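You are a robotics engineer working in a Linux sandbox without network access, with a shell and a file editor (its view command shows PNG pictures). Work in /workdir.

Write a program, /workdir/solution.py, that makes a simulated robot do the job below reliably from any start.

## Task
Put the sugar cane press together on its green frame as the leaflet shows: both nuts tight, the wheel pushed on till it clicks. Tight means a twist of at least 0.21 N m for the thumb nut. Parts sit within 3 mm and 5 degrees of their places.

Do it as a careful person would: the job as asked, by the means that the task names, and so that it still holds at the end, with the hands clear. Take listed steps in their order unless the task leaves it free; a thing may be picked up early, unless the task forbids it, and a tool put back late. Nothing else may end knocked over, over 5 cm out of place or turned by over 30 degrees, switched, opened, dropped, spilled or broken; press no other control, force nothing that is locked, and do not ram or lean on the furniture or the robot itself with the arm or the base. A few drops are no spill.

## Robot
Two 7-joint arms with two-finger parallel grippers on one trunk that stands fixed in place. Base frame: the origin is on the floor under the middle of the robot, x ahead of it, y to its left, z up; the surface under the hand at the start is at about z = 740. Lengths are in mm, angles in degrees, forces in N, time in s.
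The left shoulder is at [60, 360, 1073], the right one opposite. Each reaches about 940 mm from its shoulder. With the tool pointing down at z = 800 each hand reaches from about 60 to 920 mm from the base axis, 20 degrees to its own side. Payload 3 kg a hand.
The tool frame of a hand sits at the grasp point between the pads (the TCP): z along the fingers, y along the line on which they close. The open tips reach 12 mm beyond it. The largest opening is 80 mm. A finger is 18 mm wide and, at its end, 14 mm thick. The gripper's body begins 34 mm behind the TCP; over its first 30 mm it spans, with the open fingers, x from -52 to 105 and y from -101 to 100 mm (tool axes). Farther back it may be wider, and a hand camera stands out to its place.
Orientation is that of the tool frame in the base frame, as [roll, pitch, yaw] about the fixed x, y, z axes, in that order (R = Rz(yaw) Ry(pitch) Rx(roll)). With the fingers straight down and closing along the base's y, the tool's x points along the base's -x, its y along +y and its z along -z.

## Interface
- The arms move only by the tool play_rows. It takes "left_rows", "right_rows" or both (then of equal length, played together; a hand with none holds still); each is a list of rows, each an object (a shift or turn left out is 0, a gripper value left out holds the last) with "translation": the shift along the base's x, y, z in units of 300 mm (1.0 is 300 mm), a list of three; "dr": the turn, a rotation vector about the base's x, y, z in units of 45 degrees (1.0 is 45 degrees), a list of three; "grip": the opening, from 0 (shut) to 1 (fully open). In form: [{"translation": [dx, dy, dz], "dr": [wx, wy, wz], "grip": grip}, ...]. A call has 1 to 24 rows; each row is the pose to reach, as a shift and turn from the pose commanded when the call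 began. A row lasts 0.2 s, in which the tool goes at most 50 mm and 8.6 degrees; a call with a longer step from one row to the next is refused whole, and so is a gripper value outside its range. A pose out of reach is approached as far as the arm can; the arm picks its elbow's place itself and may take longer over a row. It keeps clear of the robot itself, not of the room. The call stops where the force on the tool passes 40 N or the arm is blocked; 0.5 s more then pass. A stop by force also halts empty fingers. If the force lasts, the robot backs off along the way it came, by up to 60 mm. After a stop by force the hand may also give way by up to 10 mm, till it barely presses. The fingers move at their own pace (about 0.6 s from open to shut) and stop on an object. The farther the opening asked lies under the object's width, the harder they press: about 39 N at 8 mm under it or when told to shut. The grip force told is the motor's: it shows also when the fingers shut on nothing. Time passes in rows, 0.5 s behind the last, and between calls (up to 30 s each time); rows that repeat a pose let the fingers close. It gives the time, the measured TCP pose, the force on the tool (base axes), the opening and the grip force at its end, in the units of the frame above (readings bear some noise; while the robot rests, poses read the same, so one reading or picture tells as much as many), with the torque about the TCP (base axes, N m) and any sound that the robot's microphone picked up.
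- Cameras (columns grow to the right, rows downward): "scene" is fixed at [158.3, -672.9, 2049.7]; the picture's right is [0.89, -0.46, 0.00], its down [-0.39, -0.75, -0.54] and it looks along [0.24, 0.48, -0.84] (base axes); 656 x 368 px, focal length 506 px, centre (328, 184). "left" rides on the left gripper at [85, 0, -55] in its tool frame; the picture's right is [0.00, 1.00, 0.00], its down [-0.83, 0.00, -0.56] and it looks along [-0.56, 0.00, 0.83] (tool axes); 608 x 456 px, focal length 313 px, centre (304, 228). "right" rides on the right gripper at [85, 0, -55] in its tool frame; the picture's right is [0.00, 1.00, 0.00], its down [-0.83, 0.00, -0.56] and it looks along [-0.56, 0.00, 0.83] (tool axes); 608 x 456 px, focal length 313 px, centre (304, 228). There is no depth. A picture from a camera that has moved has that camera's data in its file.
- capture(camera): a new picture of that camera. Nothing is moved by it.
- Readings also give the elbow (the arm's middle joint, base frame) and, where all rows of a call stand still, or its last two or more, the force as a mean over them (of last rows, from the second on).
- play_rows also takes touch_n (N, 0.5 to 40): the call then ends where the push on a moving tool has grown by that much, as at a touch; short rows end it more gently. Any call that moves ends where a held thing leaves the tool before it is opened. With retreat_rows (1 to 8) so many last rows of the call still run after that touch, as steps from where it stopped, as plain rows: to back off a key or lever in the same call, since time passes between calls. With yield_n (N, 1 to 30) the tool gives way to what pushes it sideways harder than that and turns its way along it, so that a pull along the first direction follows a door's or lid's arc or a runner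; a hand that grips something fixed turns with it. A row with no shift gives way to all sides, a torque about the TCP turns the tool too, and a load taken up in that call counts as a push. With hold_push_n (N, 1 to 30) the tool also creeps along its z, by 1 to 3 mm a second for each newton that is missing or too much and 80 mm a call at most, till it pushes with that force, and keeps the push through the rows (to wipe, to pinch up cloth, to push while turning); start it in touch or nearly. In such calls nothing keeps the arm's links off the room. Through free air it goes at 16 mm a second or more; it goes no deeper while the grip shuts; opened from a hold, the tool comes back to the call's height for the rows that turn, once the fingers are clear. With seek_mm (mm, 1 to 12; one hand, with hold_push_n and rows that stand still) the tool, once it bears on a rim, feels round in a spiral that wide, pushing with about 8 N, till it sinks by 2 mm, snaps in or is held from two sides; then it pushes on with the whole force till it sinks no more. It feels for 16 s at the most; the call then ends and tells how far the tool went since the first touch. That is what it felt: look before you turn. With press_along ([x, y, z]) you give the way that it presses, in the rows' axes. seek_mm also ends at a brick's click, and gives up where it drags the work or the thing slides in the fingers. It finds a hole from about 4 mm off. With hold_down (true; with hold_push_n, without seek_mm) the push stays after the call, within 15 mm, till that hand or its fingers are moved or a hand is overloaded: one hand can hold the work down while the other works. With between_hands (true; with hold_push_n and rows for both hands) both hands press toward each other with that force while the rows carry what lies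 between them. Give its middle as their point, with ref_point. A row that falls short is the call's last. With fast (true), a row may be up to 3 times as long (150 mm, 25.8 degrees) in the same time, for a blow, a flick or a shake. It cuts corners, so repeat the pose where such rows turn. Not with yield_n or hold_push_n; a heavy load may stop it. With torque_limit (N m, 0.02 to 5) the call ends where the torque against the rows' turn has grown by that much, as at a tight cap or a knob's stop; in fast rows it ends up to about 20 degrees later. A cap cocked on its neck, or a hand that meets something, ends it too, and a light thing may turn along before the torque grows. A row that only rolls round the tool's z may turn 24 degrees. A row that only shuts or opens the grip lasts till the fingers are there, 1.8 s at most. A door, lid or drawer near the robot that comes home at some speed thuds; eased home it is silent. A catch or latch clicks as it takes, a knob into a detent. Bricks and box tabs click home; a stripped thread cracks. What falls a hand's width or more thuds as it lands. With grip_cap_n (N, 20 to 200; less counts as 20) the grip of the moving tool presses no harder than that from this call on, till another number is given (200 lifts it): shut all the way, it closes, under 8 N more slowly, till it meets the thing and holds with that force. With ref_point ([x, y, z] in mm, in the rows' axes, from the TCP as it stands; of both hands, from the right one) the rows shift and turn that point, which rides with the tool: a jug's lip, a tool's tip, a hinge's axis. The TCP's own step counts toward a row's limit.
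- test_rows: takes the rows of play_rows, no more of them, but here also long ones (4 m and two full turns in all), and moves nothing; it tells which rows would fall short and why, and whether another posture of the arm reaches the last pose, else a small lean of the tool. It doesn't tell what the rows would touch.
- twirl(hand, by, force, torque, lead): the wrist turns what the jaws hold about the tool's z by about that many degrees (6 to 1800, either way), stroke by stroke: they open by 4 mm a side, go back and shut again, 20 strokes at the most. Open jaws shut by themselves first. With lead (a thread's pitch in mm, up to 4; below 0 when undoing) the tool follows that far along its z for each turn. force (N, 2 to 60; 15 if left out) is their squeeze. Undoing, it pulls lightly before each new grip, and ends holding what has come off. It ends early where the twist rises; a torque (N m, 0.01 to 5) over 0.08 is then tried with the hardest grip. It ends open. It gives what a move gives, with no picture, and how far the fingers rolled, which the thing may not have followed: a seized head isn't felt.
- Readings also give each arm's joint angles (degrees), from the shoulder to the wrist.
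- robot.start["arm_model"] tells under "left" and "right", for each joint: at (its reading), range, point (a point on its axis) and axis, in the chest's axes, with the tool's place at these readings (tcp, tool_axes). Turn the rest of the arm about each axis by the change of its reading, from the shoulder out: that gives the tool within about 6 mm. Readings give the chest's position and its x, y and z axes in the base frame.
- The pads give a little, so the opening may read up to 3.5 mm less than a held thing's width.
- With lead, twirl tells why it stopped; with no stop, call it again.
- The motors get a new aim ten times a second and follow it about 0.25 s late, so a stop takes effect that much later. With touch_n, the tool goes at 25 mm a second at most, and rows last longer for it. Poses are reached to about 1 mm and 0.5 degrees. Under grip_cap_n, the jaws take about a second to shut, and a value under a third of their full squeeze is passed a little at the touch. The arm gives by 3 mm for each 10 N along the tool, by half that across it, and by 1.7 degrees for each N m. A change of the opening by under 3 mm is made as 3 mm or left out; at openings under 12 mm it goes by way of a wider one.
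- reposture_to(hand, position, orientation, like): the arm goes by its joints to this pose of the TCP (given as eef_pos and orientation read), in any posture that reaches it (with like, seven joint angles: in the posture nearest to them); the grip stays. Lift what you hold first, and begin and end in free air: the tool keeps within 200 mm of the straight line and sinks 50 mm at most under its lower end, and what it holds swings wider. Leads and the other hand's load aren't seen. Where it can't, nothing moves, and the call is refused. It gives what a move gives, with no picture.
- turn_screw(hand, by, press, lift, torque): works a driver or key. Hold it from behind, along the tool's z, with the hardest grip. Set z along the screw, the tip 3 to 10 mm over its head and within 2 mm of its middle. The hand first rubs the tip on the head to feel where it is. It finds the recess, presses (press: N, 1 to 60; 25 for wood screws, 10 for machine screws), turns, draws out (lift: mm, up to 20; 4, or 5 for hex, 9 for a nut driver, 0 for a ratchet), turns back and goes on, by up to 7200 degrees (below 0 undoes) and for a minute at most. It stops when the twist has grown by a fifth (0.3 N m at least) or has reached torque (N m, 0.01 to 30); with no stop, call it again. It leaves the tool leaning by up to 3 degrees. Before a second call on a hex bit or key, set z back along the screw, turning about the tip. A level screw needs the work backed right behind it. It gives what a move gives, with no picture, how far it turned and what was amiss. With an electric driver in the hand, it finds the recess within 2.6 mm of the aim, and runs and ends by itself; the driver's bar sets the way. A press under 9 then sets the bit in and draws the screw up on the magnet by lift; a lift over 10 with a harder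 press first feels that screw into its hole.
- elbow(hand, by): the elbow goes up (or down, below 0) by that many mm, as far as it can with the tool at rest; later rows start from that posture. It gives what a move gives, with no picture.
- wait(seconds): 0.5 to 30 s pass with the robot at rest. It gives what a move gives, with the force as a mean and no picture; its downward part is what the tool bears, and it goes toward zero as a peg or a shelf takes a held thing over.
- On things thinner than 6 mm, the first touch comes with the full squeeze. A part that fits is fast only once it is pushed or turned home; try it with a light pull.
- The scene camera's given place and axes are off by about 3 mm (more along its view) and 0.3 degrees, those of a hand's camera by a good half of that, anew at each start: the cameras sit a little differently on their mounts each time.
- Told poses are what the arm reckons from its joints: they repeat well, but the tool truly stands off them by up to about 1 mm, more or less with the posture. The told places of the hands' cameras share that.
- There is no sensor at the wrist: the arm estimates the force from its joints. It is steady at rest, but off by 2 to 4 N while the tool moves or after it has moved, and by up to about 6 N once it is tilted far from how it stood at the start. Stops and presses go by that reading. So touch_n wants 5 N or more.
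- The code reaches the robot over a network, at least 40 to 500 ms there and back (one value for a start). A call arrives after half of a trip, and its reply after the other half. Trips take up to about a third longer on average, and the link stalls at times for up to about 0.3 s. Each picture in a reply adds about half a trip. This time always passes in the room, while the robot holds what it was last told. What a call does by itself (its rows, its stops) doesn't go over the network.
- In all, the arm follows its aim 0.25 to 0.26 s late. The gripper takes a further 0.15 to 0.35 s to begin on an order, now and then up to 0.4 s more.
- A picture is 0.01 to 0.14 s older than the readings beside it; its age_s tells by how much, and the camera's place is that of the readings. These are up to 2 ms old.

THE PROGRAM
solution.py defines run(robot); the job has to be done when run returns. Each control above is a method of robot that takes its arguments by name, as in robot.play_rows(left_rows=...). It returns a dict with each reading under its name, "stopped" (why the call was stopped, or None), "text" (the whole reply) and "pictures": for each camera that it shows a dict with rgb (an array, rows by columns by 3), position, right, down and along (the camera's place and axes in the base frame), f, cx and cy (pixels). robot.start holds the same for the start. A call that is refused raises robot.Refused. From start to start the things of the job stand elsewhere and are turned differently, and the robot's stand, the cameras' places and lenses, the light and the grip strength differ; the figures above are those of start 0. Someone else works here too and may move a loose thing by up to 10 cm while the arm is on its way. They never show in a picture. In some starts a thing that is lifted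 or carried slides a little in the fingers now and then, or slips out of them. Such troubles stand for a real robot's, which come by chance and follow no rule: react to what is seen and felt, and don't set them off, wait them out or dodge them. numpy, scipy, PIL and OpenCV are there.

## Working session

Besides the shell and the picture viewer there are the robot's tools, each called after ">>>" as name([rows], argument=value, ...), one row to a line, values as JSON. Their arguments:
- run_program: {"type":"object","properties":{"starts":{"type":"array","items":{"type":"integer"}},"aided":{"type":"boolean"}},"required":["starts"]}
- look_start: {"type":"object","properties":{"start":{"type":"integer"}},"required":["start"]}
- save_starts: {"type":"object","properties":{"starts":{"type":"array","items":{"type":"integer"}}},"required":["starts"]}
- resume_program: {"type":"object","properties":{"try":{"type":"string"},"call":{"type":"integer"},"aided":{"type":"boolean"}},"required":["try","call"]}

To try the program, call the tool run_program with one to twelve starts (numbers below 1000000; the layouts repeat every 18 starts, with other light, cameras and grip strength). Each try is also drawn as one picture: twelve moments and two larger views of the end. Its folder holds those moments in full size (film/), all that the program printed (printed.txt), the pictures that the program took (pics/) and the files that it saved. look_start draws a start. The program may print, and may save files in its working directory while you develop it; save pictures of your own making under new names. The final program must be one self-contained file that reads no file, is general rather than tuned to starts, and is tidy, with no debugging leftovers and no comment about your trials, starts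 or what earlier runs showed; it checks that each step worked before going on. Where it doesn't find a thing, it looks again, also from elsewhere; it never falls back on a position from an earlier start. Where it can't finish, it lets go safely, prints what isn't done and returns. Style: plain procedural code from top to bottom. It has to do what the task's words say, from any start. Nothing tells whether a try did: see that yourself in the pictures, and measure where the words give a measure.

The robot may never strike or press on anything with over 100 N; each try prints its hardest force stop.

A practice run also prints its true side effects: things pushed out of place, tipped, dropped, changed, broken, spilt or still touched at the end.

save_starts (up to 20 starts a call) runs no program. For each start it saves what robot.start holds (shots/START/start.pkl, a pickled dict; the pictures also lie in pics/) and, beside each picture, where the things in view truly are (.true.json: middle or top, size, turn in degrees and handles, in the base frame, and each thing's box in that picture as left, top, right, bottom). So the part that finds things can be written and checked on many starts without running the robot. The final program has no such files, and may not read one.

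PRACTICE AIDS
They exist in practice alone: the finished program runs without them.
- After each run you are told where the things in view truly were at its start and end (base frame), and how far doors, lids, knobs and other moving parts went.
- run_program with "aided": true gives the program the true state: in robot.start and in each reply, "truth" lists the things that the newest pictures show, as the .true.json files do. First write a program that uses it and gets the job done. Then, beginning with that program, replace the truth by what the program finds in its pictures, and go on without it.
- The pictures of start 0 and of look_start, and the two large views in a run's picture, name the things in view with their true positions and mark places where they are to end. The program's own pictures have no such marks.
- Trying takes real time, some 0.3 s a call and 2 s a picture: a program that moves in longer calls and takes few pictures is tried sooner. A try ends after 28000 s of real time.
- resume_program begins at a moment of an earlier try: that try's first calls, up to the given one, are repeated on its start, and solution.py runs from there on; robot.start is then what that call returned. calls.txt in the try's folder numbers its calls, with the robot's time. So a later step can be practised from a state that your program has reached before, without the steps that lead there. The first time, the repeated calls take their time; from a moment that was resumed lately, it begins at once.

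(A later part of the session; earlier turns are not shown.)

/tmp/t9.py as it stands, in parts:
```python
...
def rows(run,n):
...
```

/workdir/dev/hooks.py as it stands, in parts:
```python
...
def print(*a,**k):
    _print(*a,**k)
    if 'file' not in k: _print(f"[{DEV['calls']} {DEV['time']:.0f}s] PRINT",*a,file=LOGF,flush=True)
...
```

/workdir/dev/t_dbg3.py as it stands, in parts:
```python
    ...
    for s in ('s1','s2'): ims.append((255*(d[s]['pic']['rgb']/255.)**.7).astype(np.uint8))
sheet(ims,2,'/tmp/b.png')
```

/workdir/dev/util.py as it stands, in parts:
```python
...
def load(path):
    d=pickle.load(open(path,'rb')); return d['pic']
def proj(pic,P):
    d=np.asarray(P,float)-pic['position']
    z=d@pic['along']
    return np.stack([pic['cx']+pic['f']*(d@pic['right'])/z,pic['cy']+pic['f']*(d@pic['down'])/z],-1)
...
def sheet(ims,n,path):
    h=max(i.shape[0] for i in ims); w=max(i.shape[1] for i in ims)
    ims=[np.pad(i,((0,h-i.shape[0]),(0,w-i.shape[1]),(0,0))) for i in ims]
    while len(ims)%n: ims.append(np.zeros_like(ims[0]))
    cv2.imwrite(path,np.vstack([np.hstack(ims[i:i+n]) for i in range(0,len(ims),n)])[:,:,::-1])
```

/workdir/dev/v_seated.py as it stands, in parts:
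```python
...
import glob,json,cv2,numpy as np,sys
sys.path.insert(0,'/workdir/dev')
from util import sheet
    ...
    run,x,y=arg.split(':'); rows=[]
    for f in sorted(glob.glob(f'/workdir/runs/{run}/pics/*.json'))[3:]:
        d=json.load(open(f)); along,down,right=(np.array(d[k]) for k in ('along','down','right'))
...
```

View /tmp/a.png

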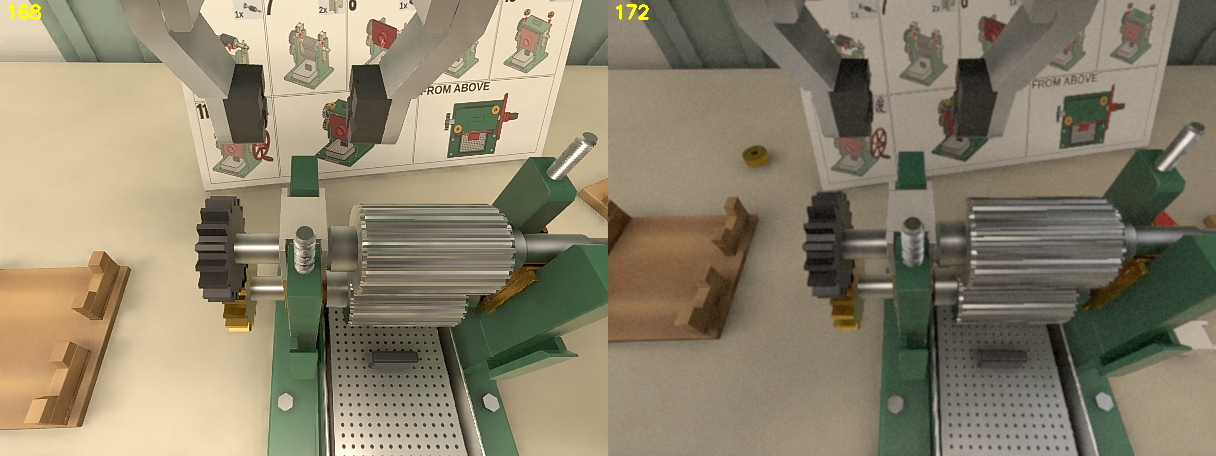

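>>> run_program(starts=[174,175,176,177,178,179])

```text
start 174: the program ran to its end; ended at 1238 s after 513 calls; force stops 0; side effects: none; picture: runs/042_start174/film.png
truly, at the start (base frame, mm): juice pan middle [534.0, 251.0, 755.0], turned 104.0 degrees; strainer middle [502.0, 400.0, 758.0], turned -109.0 degrees; plain roller middle [686.0, 314.0, 776.0], turned -81.0 degrees; drive roller middle [765.0, 313.0, 776.0], turned -81.0 degrees; bronze bearing middle [789.0, 40.0, 764.0], turned -53.0 degrees; nylon bearing middle [630.0, 107.0, 755.0], turned 31.0 degrees; bronze bearing middle [768.0, -59.0, 764.0], turned 117.0 degrees; nylon bearing middle [577.0, -155.0, 755.0], turned -63.0 degrees; finger guard middle [896.0, -347.0, 755.0], turned -19.0 degrees; top plate middle [459.0, -369.0, 754.0], turned -97.0 degrees; thumb nut middle [687.0, 156.0, 748.0], turned 3.0 degrees; thumb nut middle [768.0, -205.0, 748.0], turned -124.0 degrees; hand wheel middle [679.0, -334.0, 772.0], turned -79.0 degrees; roller rest middle [727.0, 304.0, 759.0], turned -81.0 degrees; leaflet middle [927.0, 0.0, 873.0], turned -90.0 degrees
truly, at the end (base frame, mm): juice pan middle [629.0, -9.0, 767.0], turned 90.0 degrees; strainer middle [629.0, -10.0, 774.0], turned -90.0 degrees; plain roller middle [665.0, 6.0, 825.0], turned -180.0 degrees; drive roller middle [666.0, -5.0, 877.0], turned 3.0 degrees; bronze bearing middle [665.0, -73.0, 851.0], turned 90.0 degrees; nylon bearing middle [665.0, -73.0, 890.0], turned -90.0 degrees; finger guard middle [611.0, -11.0, 852.0], turned 90.0 degrees; top plate middle [665.0, -11.0, 919.0], turned -90.0 degrees; thumb nut middle [639.0, 53.0, 921.0], turned 82.0 degrees; thumb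 nut middle [691.0, -73.0, 921.0], turned -112.0 degrees; hand wheel middle [666.0, -126.0, 874.0], turned 1.0 degrees
All parts of the press are in their places.

start 175: the program ran to its end; ended at 1646 s after 673 calls; force stops 0; side effects: none; picture: runs/042_start175/film.png
truly, at the start (base frame, mm): juice pan middle [438.0, 248.0, 755.0], turned -92.0 degrees; strainer middle [435.0, 450.0, 758.0], turned -133.0 degrees; plain roller middle [565.0, 301.0, 776.0], turned -88.0 degrees; drive roller middle [643.0, 291.0, 776.0], turned -88.0 degrees; bronze bearing middle [340.0, 64.0, 764.0], turned -158.0 degrees; nylon bearing middle [427.0, 149.0, 755.0], turned 128.0 degrees; bronze bearing middle [595.0, -78.0, 764.0], turned 43.0 degrees; nylon bearing middle [506.0, -190.0, 755.0], turned -47.0 degrees; finger guard middle [759.0, -272.0, 755.0], turned -13.0 degrees; thumb nut middle [552.0, 171.0, 748.0], turned 100.0 degrees; thumb nut middle [633.0, -17.0, 748.0], turned 10.0 degrees; hand wheel middle [501.0, -336.0, 772.0], turned -41.0 degrees; leaflet middle [810.0, 108.0, 873.0], turned -95.0 degrees; roller rest middle [604.0, 286.0, 759.0], turned -88.0 degrees
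truly, at the end (base frame, mm): juice pan middle [479.0, 40.0, 767.0], turned -90.0 degrees; strainer middle [479.0, 40.0, 774.0], turned 90.0 degrees; plain roller middle [515.0, 57.0, 825.0], turned 180.0 degrees; drive roller middle [516.0, 44.0, 877.0], turned -180.0 degrees; bronze bearing middle [515.0, 104.0, 851.0], turned -90.0 degrees; nylon bearing middle [515.0, -23.0, 890.0], turned -90.0 degrees; bronze bearing middle [515.0, -23.0, 851.0], turned 90.0 degrees; nylon bearing middle [515.0, 104.0, 890.0], turned 90.0 degrees; finger guard middle [461.0, 39.0, 852.0], turned 90.0 degrees; top plate middle [515.0, 40.0, 919.0], turned 90.0 degrees; thumb nut middle [489.0, 103.0, 921.0], turned 77.0 degrees; thumb nut middle [541.0, -23.0, 921.0], turned 90.0 degrees; hand wheel middle [516.0, -76.0, 874.0], turned 1.0 degrees
Setback: the nut is out of the fingers.
Setback: the arm was stopped: stopped (right hand): the held thing left the tool; the commanded pose is now the measured one.
Setback: the bronze bearing is out of the fingers.
Setback: the bronze bearing is out of the fingers.
Setback: the bronze bearing could not be fitted from where it lay.
Setback: the nut could not be fitted from where it lay.
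All parts of the press are in their places.

start 176: the program ran to its end; ended at 1381 s after 509 calls; force stops 0; side effects: none; picture: runs/042_start176/film.png
truly, at the start (base frame, mm): juice pan middle [332.0, 286.0, 755.0], turned 29.0 degrees; strainer middle [364.0, 468.0, 758.0], turned 3.0 degrees; plain roller middle [491.0, 409.0, 776.0], turned -90.0 degrees; drive roller middle [569.0, 396.0, 776.0], turned -90.0 degrees; bronze bearing middle [651.0, -220.0, 764.0], turned -99.0 degrees; nylon bearing middle [261.0, 118.0, 755.0], turned -100.0 degrees; bronze bearing middle [610.0, 90.0, 764.0], turned 69.0 degrees; nylon bearing middle [373.0, -55.0, 755.0], turned -95.0 degrees; finger guard middle [543.0, -231.0, 801.0], turned -86.0 degrees; top plate middle [255.0, -249.0, 754.0], turned -93.0 degrees; thumb nut middle [241.0, 31.0, 748.0], turned -66.0 degrees; thumb nut middle [601.0, 159.0, 748.0], turned -89.0 degrees; hand wheel middle [420.0, -209.0, 772.0], turned -66.0 degrees; roller rest middle [530.0, 393.0, 759.0], turned -90.0 degrees; guard stand middle [557.0, -231.0, 754.0], turned -86.0 degrees
truly, at the end (base frame, mm): juice pan middle [429.0, 89.0, 767.0], turned 90.0 degrees; strainer middle [429.0, 89.0, 774.0], turned -90.0 degrees; plain roller middle [465.0, 106.0, 825.0], turned -180.0 degrees; drive roller middle [465.0, 94.0, 877.0], turned -180.0 degrees; bronze bearing middle [465.0, 27.0, 851.0], turned -90.0 degrees; nylon bearing middle [465.0, 27.0, 890.0], turned -90.0 degrees; finger guard middle [411.0, 89.0, 852.0], turned -90.0 degrees; top plate middle [465.0, 90.0, 919.0], turned -89.0 degrees; thumb nut middle [439.0, 153.0, 921.0], turned -99.0 degrees; thumb nut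 middle [491.0, 27.0, 921.0], turned -138.0 degrees; hand wheel middle [469.0, -26.0, 875.0], turned 0.0 degrees
Setback: the strainer is out of the fingers.
Setback: the nut did not go in.
All parts of the press are in their places.

start 177: the program ran to its end; ended at 1226 s after 485 calls; force stops 0; side effects: none; picture: runs/042_start177/film.png
truly, at the start (base frame, mm): juice pan middle [372.0, 213.0, 755.0], turned -79.0 degrees; strainer middle [367.0, 472.0, 758.0], turned -80.0 degrees; plain roller middle [521.0, 329.0, 776.0], turned -105.0 degrees; drive roller middle [592.0, 296.0, 776.0], turned -105.0 degrees; bronze bearing middle [294.0, -83.0, 764.0], turned -91.0 degrees; nylon bearing middle [652.0, -170.0, 755.0], turned 170.0 degrees; bronze bearing middle [806.0, -296.0, 764.0], turned 107.0 degrees; nylon bearing middle [388.0, -150.0, 755.0], turned -135.0 degrees; finger guard middle [521.0, -155.0, 753.0], turned -95.0 degrees; top plate middle [311.0, -397.0, 754.0], turned -86.0 degrees; thumb nut middle [300.0, 29.0, 748.0], turned 119.0 degrees; thumb nut middle [406.0, 108.0, 748.0], turned -123.0 degrees; hand wheel middle [467.0, -345.0, 772.0], turned -97.0 degrees; guard stand middle [600.0, -340.0, 754.0], turned -90.0 degrees; leaflet middle [820.0, 78.0, 873.0], turned -86.0 degrees
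truly, at the end (base frame, mm): juice pan middle [479.0, -9.0, 767.0], turned -90.0 degrees; strainer middle [480.0, -10.0, 774.0], turned -90.0 degrees; plain roller middle [515.0, 6.0, 825.0], turned 180.0 degrees; drive roller middle [515.0, -5.0, 877.0], turned -180.0 degrees; bronze bearing middle [515.0, -73.0, 851.0], turned -90.0 degrees; bronze bearing middle [515.0, 54.0, 851.0], turned 90.0 degrees; nylon bearing middle [515.0, -73.0, 890.0], turned -90.0 degrees; finger guard middle [461.0, -11.0, 852.0], turned -90.0 degrees; top plate middle [515.0, -11.0, 919.0], turned -90.0 degrees; thumb nut middle [489.0, 53.0, 921.0], turned 121.0 degrees; thumb nut middle [541.0, -73.0, 921.0], turned -156.0 degrees; hand wheel middle [516.0, -126.0, 874.0], turned 1.0 degrees
All parts of the press are in their places.

start 178: the program ran to its end; ended at 1458 s after 556 calls; force stops 0; side effects: none; picture: runs/042_start178/film.png
truly, at the start (base frame, mm): juice pan middle [483.0, 193.0, 755.0], turned -105.0 degrees; strainer middle [514.0, 357.0, 758.0], turned -84.0 degrees; plain roller middle [693.0, 262.0, 776.0], turned -82.0 degrees; drive roller middle [772.0, 260.0, 776.0], turned -82.0 degrees; bronze bearing middle [455.0, 75.0, 764.0], turned 73.0 degrees; nylon bearing middle [602.0, 162.0, 755.0], turned -153.0 degrees; bronze bearing middle [823.0, -254.0, 764.0], turned 171.0 degrees; nylon bearing middle [742.0, -228.0, 755.0], turned 115.0 degrees; finger guard middle [646.0, -140.0, 797.0], turned 111.0 degrees; top plate middle [460.0, -368.0, 754.0], turned -95.0 degrees; thumb nut middle [479.0, -79.0, 748.0], turned -30.0 degrees; thumb nut middle [675.0, 121.0, 748.0], turned -132.0 degrees; hand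 wheel middle [606.0, -324.0, 772.0], turned -89.0 degrees; roller rest middle [734.0, 252.0, 759.0], turned -82.0 degrees; guard stand middle [750.0, -340.0, 754.0], turned -90.0 degrees
truly, at the end (base frame, mm): juice pan middle [630.0, -9.0, 767.0], turned -90.0 degrees; strainer middle [629.0, -10.0, 774.0], turned -90.0 degrees; plain roller middle [665.0, 7.0, 825.0], turned -180.0 degrees; drive roller middle [665.0, -5.0, 877.0], turned 1.0 degrees; bronze bearing middle [665.0, -73.0, 851.0], turned 90.0 degrees; nylon bearing middle [665.0, 54.0, 890.0], turned -90.0 degrees; bronze bearing middle [665.0, 54.0, 851.0], turned 90.0 degrees; nylon bearing middle [665.0, -73.0, 890.0], turned 90.0 degrees; finger guard middle [611.0, -9.0, 852.0], turned 90.0 degrees; top plate middle [666.0, -9.0, 919.0], turned -90.0 degrees; thumb nut middle [691.0, -73.0, 921.0], turned -95.0 degrees; thumb nut middle [639.0, 53.0, 921.0], turned -40.0 degrees; hand wheel middle [666.0, -125.0, 874.0], turned 1.0 degrees
Setback: the nut is out of the fingers.
Setback: the guard is out of the fingers.
All parts of the press are in their places.

start 179: the program ran to its end; ended at 1342 s after 527 calls; force stops 0; side effects: none; picture: runs/042_start179/film.png
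truly, at the start (base frame, mm): juice pan middle [303.0, 284.0, 755.0], turned -54.0 degrees; strainer middle [340.0, 472.0, 758.0], turned 138.0 degrees; plain roller middle [494.0, 380.0, 776.0], turned -92.0 degrees; drive roller middle [571.0, 364.0, 776.0], turned -92.0 degrees; bronze bearing middle [540.0, 212.0, 764.0], turned 37.0 degrees; nylon bearing middle [449.0, -78.0, 755.0], turned -130.0 degrees; bronze bearing middle [594.0, 90.0, 764.0], turned 38.0 degrees; nylon bearing middle [300.0, 35.0, 755.0], turned -8.0 degrees; finger guard middle [543.0, -28.0, 753.0], turned -177.0 degrees; top plate middle [273.0, -300.0, 754.0], turned -89.0 degrees; thumb nut middle [291.0, 88.0, 748.0], turned 11.0 degrees; thumb nut middle [347.0, -36.0, 748.0], turned 140.0 degrees; hand wheel middle [418.0, -247.0, 772.0], turned -60.0 degrees; guard stand middle [550.0, -240.0, 754.0], turned -90.0 degrees; roller rest middle [532.0, 362.0, 759.0], turned -92.0 degrees
truly, at the end (base frame, mm): juice pan middle [429.0, 90.0, 767.0], turned -90.0 degrees; strainer middle [429.0, 90.0, 774.0], turned 90.0 degrees; plain roller middle [465.0, 106.0, 825.0], turned 180.0 degrees; drive roller middle [465.0, 94.0, 877.0], turned -179.0 degrees; bronze bearing middle [465.0, 154.0, 851.0], turned 90.0 degrees; nylon bearing middle [465.0, 27.0, 890.0], turned -90.0 degrees; bronze bearing middle [465.0, 27.0, 851.0], turned -90.0 degrees; nylon bearing middle [465.0, 153.0, 890.0], turned 90.0 degrees; finger guard middle [411.0, 89.0, 852.0], turned -90.0 degrees; top plate middle [465.0, 90.0, 919.0], turned -90.0 degrees; thumb nut middle [491.0, 27.0, 921.0], turned -43.0 degrees; thumb nut middle [439.0, 153.0, 921.0], turned 143.0 degrees; hand wheel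 middle [469.0, -26.0, 875.0], turned 1.0 degrees
All parts of the press are in their places.
```

```bash
cd /workdir && cat > dev/v_after.py <<'E'
# python dev/v_after.py RUN:x:y ... -> the picture taken after the gear-side nylon bearing was let go of
import glob,json,cv2,numpy as np,sys
sys.path.insert(0,'/workdir/dev')
from util import sheet
ims=[]
for arg in sys.argv[1:]:
    run,x,y=arg.split(':'); rows=[]
    for f in sorted(glob.glob(f'/workdir/runs/{run}/pics/*.json'))[3:]:
        d=json.load(open(f)); along,down,right=(np.array(d[k]) for k in ('along','down','right'))
        ax=-.56*along-.83*down; az=.83*along-.56*down
        tcp=np.array(d['position'])-85*ax+55*az
        rows.append((f,tcp+50*az-(float(x),float(y)+63,741)))
    hits=[i for i,(f,p) in enumerate(rows) if np.linalg.norm(p[:2])<12 and abs(p[2]-155)<13]
    f=rows[hits[-1]+1][0]
    im=cv2.imread(f.replace('.json','.png'))[::-1,::-1,::-1]; im=(255*(im/255.)**.7).astype(np.uint8).copy()
    cv2.putText(im,run[-3:]+' '+f.split('/')[-1][:3],(5,18),0,.6,(255,255,0),2); ims.append(im)
sheet(ims,3,'/tmp/a.png')
E
python dev/v_after.py 042_start174:665:-10 042_start176:465:90 042_start177:515:-10
ls runs/042_start176/film
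python - <<'E'
import cv2,glob,numpy as np
ims=[]
for s in (174,175,178,176,179,177):
    im=cv2.imread(f'/workdir/runs/042_start{s}/film.png')
    print(im.shape)
    c=im[600:1000].copy(); cv2.putText(c,str(s),(5,18),0,.7,(0,255,255),2); ims.append(c)
cv2.imwrite('/tmp/b.png',np.vstack(ims[:3])); cv2.imwrite('/tmp/c.png',np.vstack(ims[3:]))
E
```

```text
00_0s.png
01_64s.png
02_91s.png
03_164s.png
04_214s.png
05_320s.png
06_399s.png
07_556s.png
08_697s.png
09_987s.png
10_1212s.png
11_1381s.png
(1000, 1280, 3)
(1000, 1280, 3)
(1000, 1280, 3)
(1000, 1280, 3)
(1000, 1280, 3)
(1000, 1280, 3)
```

View /tmp/a.png

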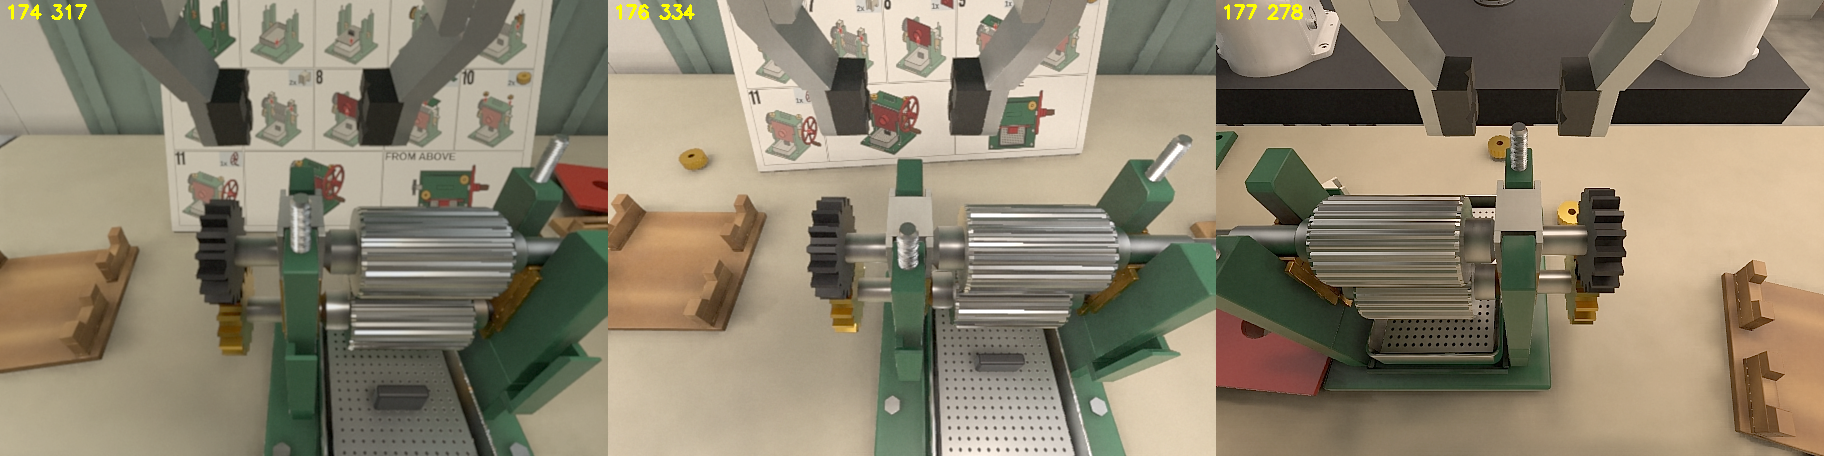

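View /tmp/b.png

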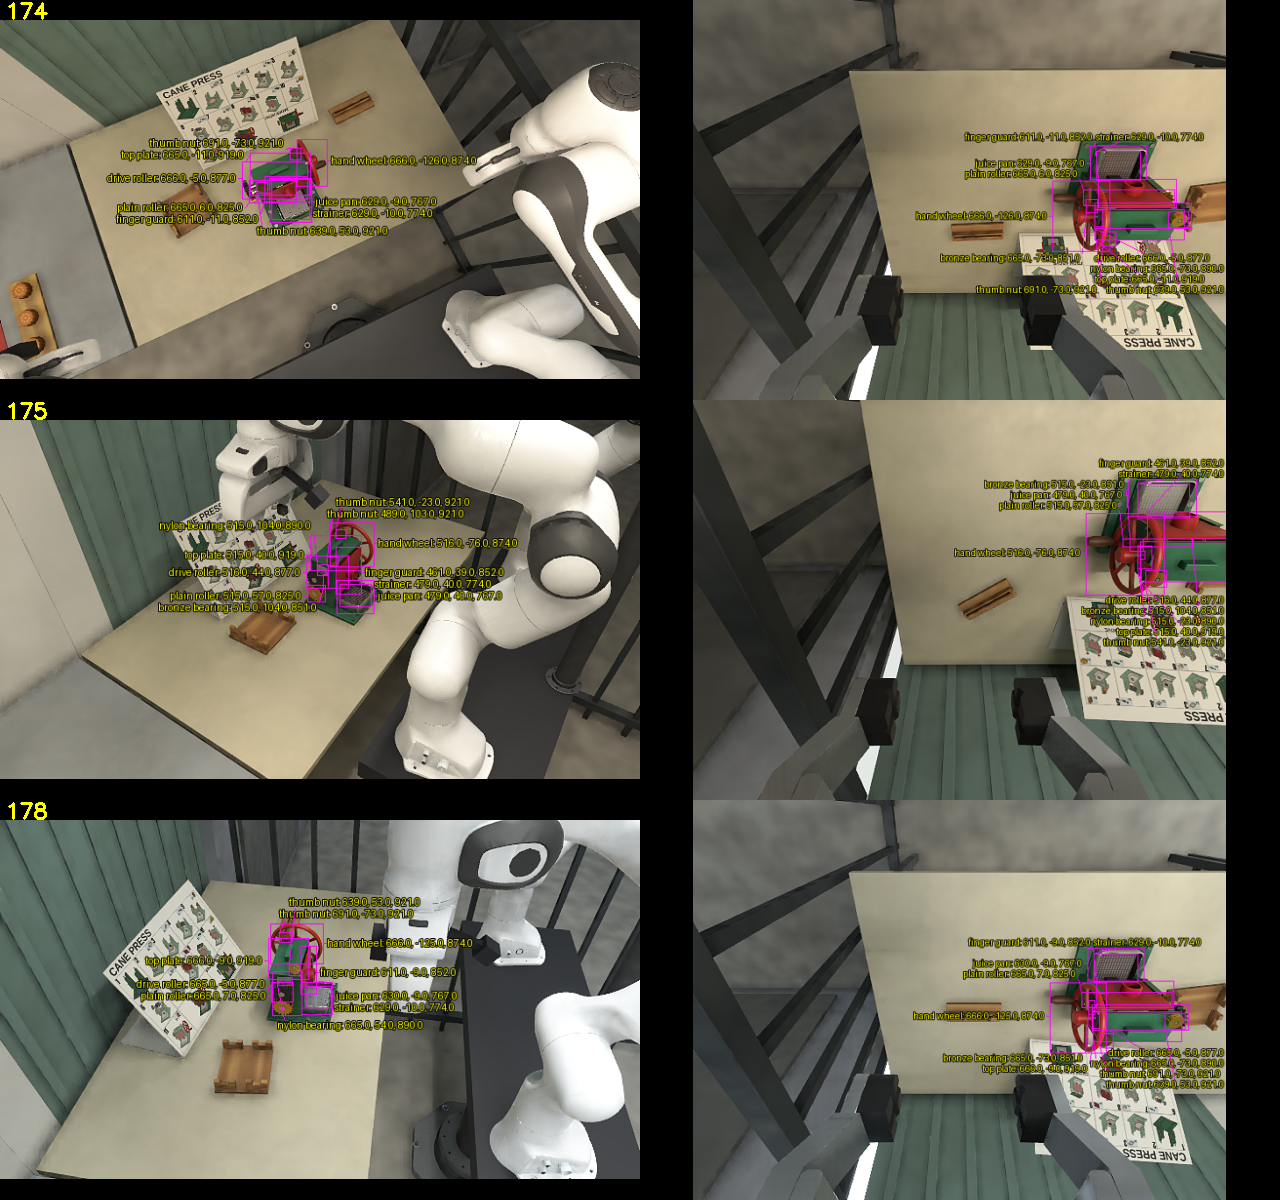

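View /tmp/c.png

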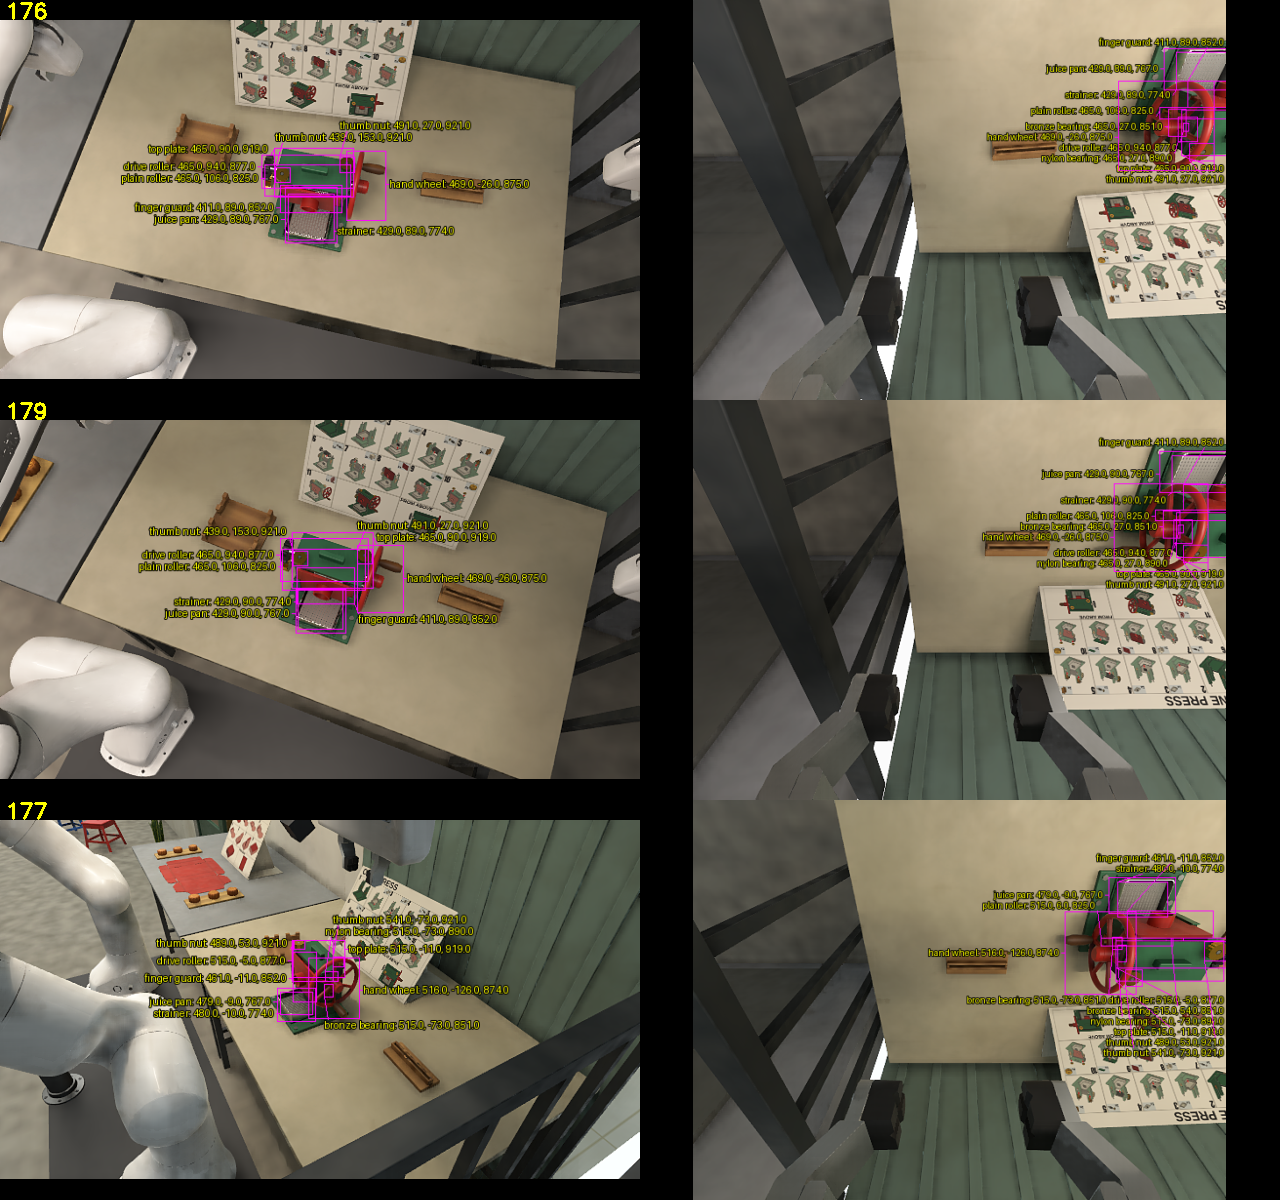

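>>> run_program(starts=[180,181,182,183,184,185])

```text
start 180: the program ran to its end; ended at 1382 s after 559 calls; force stops 0; side effects: none; picture: runs/043_start180/film.png
truly, at the start (base frame, mm): juice pan middle [415.0, 75.0, 755.0], turned 179.0 degrees; strainer middle [456.0, 485.0, 758.0], turned -139.0 degrees; plain roller middle [631.0, 286.0, 776.0], turned -103.0 degrees; drive roller middle [704.0, 256.0, 776.0], turned -103.0 degrees; bronze bearing middle [684.0, -94.0, 764.0], turned -138.0 degrees; nylon bearing middle [454.0, -73.0, 755.0], turned -153.0 degrees; bronze bearing middle [525.0, 155.0, 764.0], turned 36.0 degrees; nylon bearing middle [610.0, -170.0, 755.0], turned -105.0 degrees; finger guard middle [703.0, 11.0, 753.0], turned -57.0 degrees; top plate middle [406.0, -294.0, 754.0], turned -90.0 degrees; thumb nut middle [413.0, 340.0, 748.0], turned 12.0 degrees; thumb nut middle [510.0, -108.0, 748.0], turned -114.0 degrees; hand wheel middle [567.0, -316.0, 772.0], turned -64.0 degrees; roller rest middle [666.0, 262.0, 759.0], turned -103.0 degrees; guard stand middle [700.0, -290.0, 754.0], turned -90.0 degrees
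truly, at the end (base frame, mm): juice pan middle [580.0, 40.0, 767.0], turned 90.0 degrees; strainer middle [579.0, 40.0, 774.0], turned 90.0 degrees; plain roller middle [615.0, 57.0, 825.0], turned 180.0 degrees; drive roller middle [615.0, 44.0, 877.0], turned -180.0 degrees; bronze bearing middle [615.0, 103.0, 851.0], turned 90.0 degrees; nylon bearing middle [615.0, 103.0, 890.0], turned -90.0 degrees; bronze bearing middle [615.0, -23.0, 851.0], turned 90.0 degrees; nylon bearing middle [615.0, -23.0, 890.0], turned -90.0 degrees; finger guard middle [561.0, 39.0, 852.0], turned 90.0 degrees; top plate middle [615.0, 41.0, 919.0], turned -90.0 degrees; thumb nut middle [641.0, -23.0, 921.0], turned 94.0 degrees; thumb nut middle [589.0, 103.0, 921.0], turned -66.0 degrees; hand wheel middle [616.0, -76.0, 874.0], turned 1.0 degrees
Setback: the guard is out of the fingers.
Setback: the nut is out of the fingers.
Setback: the nut is out of the fingers.
All parts of the press are in their places.

start 181: the program ran to its end; ended at 1420 s after 501 calls; force stops 0; side effects: none; picture: runs/043_start181/film.png
truly, at the start (base frame, mm): juice pan middle [392.0, 219.0, 755.0], turned -15.0 degrees; strainer middle [379.0, 431.0, 758.0], turned 124.0 degrees; plain roller middle [553.0, 274.0, 776.0], turned -91.0 degrees; drive roller middle [631.0, 260.0, 776.0], turned -91.0 degrees; bronze bearing middle [662.0, 45.0, 764.0], turned 91.0 degrees; nylon bearing middle [571.0, -146.0, 755.0], turned 155.0 degrees; bronze bearing middle [317.0, -72.0, 764.0], turned -11.0 degrees; nylon bearing middle [331.0, -146.0, 755.0], turned 97.0 degrees; finger guard middle [677.0, -186.0, 753.0], turned 89.0 degrees; top plate middle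 [311.0, -362.0, 754.0], turned -97.0 degrees; thumb nut middle [609.0, 96.0, 748.0], turned 175.0 degrees; thumb nut middle [313.0, -17.0, 748.0], turned 77.0 degrees; hand wheel middle [468.0, -347.0, 772.0], turned -60.0 degrees; guard stand middle [605.0, -287.0, 754.0], turned -92.0 degrees; roller rest middle [591.0, 257.0, 759.0], turned -91.0 degrees; leaflet middle [817.0, -56.0, 873.0], turned -90.0 degrees
truly, at the end (base frame, mm): juice pan middle [479.0, -10.0, 767.0], turned -91.0 degrees; strainer middle [480.0, -11.0, 774.0], turned 90.0 degrees; plain roller middle [515.0, 6.0, 825.0], turned 180.0 degrees; drive roller middle [515.0, -6.0, 877.0], turned -180.0 degrees; bronze bearing middle [515.0, 54.0, 851.0], turned -90.0 degrees; nylon bearing middle [515.0, -73.0, 890.0], turned 90.0 degrees; bronze bearing middle [515.0, -73.0, 851.0], turned 90.0 degrees; nylon bearing middle [515.0, 54.0, 890.0], turned -90.0 degrees; finger guard middle [462.0, -11.0, 852.0], turned -90.0 degrees; top plate middle [515.0, -10.0, 919.0], turned -90.0 degrees; thumb nut middle [489.0, 53.0, 921.0], turned -167.0 degrees; thumb nut middle [541.0, -73.0, 921.0], turned 39.0 degrees; hand wheel middle [516.0, -126.0, 874.0], turned 1.0 degrees
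All parts of the press are in their places.

start 182: the program ran to its end; ended at 1304 s after 493 calls; force stops 0; side effects: none; picture: runs/043_start182/film.png
truly, at the start (base frame, mm): juice pan middle [364.0, 201.0, 755.0], turned -91.0 degrees; strainer middle [385.0, 395.0, 758.0], turned 146.0 degrees; plain roller middle [518.0, 306.0, 776.0], turned -100.0 degrees; drive roller middle [593.0, 279.0, 776.0], turned -100.0 degrees; bronze bearing middle [320.0, 5.0, 764.0], turned 114.0 degrees; nylon bearing middle [317.0, -61.0, 755.0], turned 147.0 degrees; bronze bearing middle [619.0, -266.0, 764.0], turned -65.0 degrees; nylon bearing middle [634.0, -96.0, 755.0], turned 58.0 degrees; finger guard middle [683.0, -321.0, 755.0], turned 48.0 degrees; top plate middle [308.0, -265.0, 754.0], turned -84.0 degrees; thumb nut middle [320.0, 96.0, 748.0], turned 77.0 degrees; thumb nut middle [379.0, 104.0, 748.0], turned -161.0 degrees; hand wheel middle [468.0, -347.0, 772.0], turned -60.0 degrees; guard stand middle [639.0, -384.0, 754.0], turned -67.0 degrees; leaflet middle [789.0, 57.0, 873.0], turned -93.0 degrees; roller rest middle [554.0, 283.0, 759.0], turned -100.0 degrees
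truly, at the end (base frame, mm): juice pan middle [480.0, -10.0, 767.0], turned -90.0 degrees; strainer middle [478.0, -10.0, 774.0], turned 90.0 degrees; plain roller middle [515.0, 7.0, 825.0], turned -180.0 degrees; drive roller middle [516.0, -6.0, 877.0], turned -180.0 degrees; bronze bearing middle [515.0, 54.0, 851.0], turned -90.0 degrees; nylon bearing middle [515.0, -73.0, 890.0], turned 90.0 degrees; bronze bearing middle [515.0, -73.0, 851.0], turned 90.0 degrees; nylon bearing middle [515.0, 53.0, 890.0], turned 90.0 degrees; finger guard middle [461.0, -10.0, 852.0], turned -90.0 degrees; top plate middle [515.0, -9.0, 919.0], turned -90.0 degrees; thumb nut middle [541.0, -73.0, 921.0], turned 1.0 degrees; thumb nut middle [489.0, 53.0, 921.0], turned 173.0 degrees; hand wheel middle [516.0, -126.0, 874.0], turned 0.0 degrees
All parts of the press are in their places.

start 183: the program ran to its end; ended at 1339 s after 535 calls; force stops 0; side effects: none; picture: runs/043_start183/film.png
truly, at the start (base frame, mm): juice pan middle [506.0, 255.0, 755.0], turned 91.0 degrees; strainer middle [499.0, 438.0, 758.0], turned 153.0 degrees; plain roller middle [659.0, 378.0, 776.0], turned -106.0 degrees; drive roller middle [731.0, 345.0, 776.0], turned -106.0 degrees; bronze bearing middle [795.0, 50.0, 764.0], turned -105.0 degrees; nylon bearing middle [778.0, -21.0, 755.0], turned -166.0 degrees; bronze bearing middle [764.0, -174.0, 764.0], turned 38.0 degrees; nylon bearing middle [752.0, -79.0, 755.0], turned 91.0 degrees; finger guard middle [883.0, -387.0, 753.0], turned 64.0 degrees; top plate middle [470.0, -305.0, 754.0], turned -91.0 degrees; thumb nut middle [510.0, 126.0, 748.0], turned -172.0 degrees; thumb nut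 middle [713.0, 157.0, 748.0], turned -7.0 degrees; hand wheel middle [630.0, -208.0, 772.0], turned -77.0 degrees
truly, at the end (base frame, mm): juice pan middle [630.0, 40.0, 767.0], turned 90.0 degrees; strainer middle [629.0, 40.0, 774.0], turned 90.0 degrees; plain roller middle [665.0, 56.0, 825.0], turned -180.0 degrees; drive roller middle [666.0, 45.0, 877.0], turned 3.0 degrees; bronze bearing middle [665.0, -23.0, 851.0], turned -90.0 degrees; nylon bearing middle [665.0, 104.0, 890.0], turned 90.0 degrees; bronze bearing middle [665.0, 104.0, 851.0], turned -90.0 degrees; nylon bearing middle [665.0, -23.0, 890.0], turned -90.0 degrees; finger guard middle [611.0, 39.0, 852.0], turned -90.0 degrees; top plate middle [666.0, 40.0, 919.0], turned -90.0 degrees; thumb nut middle [691.0, -23.0, 921.0], turned 171.0 degrees; thumb nut middle [639.0, 103.0, 921.0], turned 34.0 degrees; hand wheel middle [666.0, -76.0, 874.0], turned 2.0 degrees
All parts of the press are in their places.

start 184: the program ran to its end; ended at 2137 s after 759 calls; force stops 0; side effects: none; picture: runs/043_start184/film.png
truly, at the start (base frame, mm): juice pan middle [412.0, 177.0, 755.0], turned -97.0 degrees; strainer middle [421.0, 394.0, 758.0], turned 100.0 degrees; plain roller middle [581.0, 295.0, 776.0], turned -84.0 degrees; drive roller middle [659.0, 289.0, 776.0], turned -84.0 degrees; bronze bearing middle [585.0, -245.0, 764.0], turned -86.0 degrees; nylon bearing middle [367.0, -109.0, 755.0], turned -82.0 degrees; bronze bearing middle [429.0, -216.0, 764.0], turned -4.0 degrees; nylon bearing middle [381.0, 46.0, 755.0], turned 9.0 degrees; finger guard middle [660.0, -240.0, 753.0], turned -88.0 degrees; top plate middle [363.0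, -359.0, 754.0], turned -87.0 degrees; thumb nut middle [363.0, -19.0, 748.0], turned 168.0 degrees; thumb nut middle [593.0, 141.0, 748.0], turned -115.0 degrees; hand wheel middle [511.0, -385.0, 772.0], turned -72.0 degrees; roller rest middle [621.0, 282.0, 759.0], turned -84.0 degrees; guard stand middle [680.0, -381.0, 754.0], turned -80.0 degrees
truly, at the end (base frame, mm): juice pan middle [529.0, -9.0, 767.0], turned -90.0 degrees; strainer middle [529.0, -9.0, 774.0], turned 90.0 degrees; plain roller middle [565.0, 6.0, 825.0], turned 180.0 degrees; drive roller middle [565.0, -6.0, 877.0], turned 6.0 degrees; nylon bearing middle [565.0, -74.0, 890.0], turned -90.0 degrees; bronze bearing middle [565.0, -73.0, 851.0], turned 89.0 degrees; finger guard middle [511.0, -11.0, 852.0], turned -90.0 degrees; top plate middle [565.0, -10.0, 919.0], turned -90.0 degrees; thumb nut middle [591.0, -73.0, 921.0], turned 118.0 degrees; thumb nut middle [539.0, 53.0, 921.0], turned 68.0 degrees; hand wheel middle [566.0, -126.0, 874.0], turned 1.0 degrees
Setback: the pan is out of the fingers.
Setback: the bronze bearing is out of the fingers.
Setback: the bronze bearing is out of the fingers.
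Setback: the bronze bearing could not be fitted from where it lay.
Setback: the bronze bearing could not be fitted from where it lay.
Setback: the bronze bearing could not be fitted from where it lay.
Setback: the bronze bearing could not be fitted from where it lay.
Setback: the bronze bearing could not be fitted from where it lay.
Setback: the bronze bearing could not be fitted from where it lay.
Setback: the bronze bearing is out of the fingers.
Setback: the bronze bearing is out of the fingers.
Setback: the bronze bearing could not be fitted from where it lay.
All parts of the press are in their places.

start 185: the program ran to its end; ended at 1330 s after 534 calls; force stops 0; side effects: none; picture: runs/043_start185/film.png
truly, at the start (base frame, mm): juice pan middle [420.0, 91.0, 755.0], turned 80.0 degrees; strainer middle [393.0, 272.0, 758.0], turned -120.0 degrees; plain roller middle [551.0, 170.0, 776.0], turned -85.0 degrees; drive roller middle [630.0, 164.0, 776.0], turned -85.0 degrees; bronze bearing middle [634.0, -302.0, 764.0], turned -149.0 degrees; nylon bearing middle [329.0, -67.0, 755.0], turned -133.0 degrees; bronze bearing middle [547.0, -282.0, 764.0], turned 90.0 degrees; nylon bearing middle [349.0, -174.0, 755.0], turned 92.0 degrees; finger guard middle [789.0, -504.0, 753.0], turned 73.0 degrees; top plate middle [315.0, -411.0, 754.0], turned -96.0 degrees; thumb nut middle [312.0, -9.0, 748.0], turned -50.0 degrees; thumb nut middle [319.0, -293.0, 748.0], turned 3.0 degrees; hand wheel middle [473.0, -451.0, 772.0], turned -48.0 degrees; leaflet middle [813.0, -44.0, 873.0], turned -96.0 degrees
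truly, at the end (base frame, mm): juice pan middle [479.0, -110.0, 767.0], turned 89.0 degrees; strainer middle [479.0, -111.0, 774.0], turned -90.0 degrees; plain roller middle [515.0, -93.0, 825.0], turned -180.0 degrees; drive roller middle [515.0, -105.0, 877.0], turned 1.0 degrees; bronze bearing middle [515.0, -174.0, 851.0], turned -90.0 degrees; nylon bearing middle [515.0, -46.0, 890.0], turned -90.0 degrees; bronze bearing middle [515.0, -46.0, 851.0], turned 90.0 degrees; finger guard middle [461.0, -109.0, 852.0], turned -90.0 degrees; top plate middle [516.0, -110.0, 919.0], turned 89.0 degrees; thumb nut middle [489.0, -47.0, 921.0], turned -94.0 degrees; thumb nut middle [541.0, -173.0, 921.0], turned -8.0 degrees; hand wheel middle [516.0, -226.0, 874.0], turned 4.0 degrees
Setback: the wheel is out of the fingers.
All parts of the press are in their places.
```

```bash
cd /workdir && python dev/v_after.py 043_start184:565:-10 043_start185:515:-236
```

```text
(no output)
```

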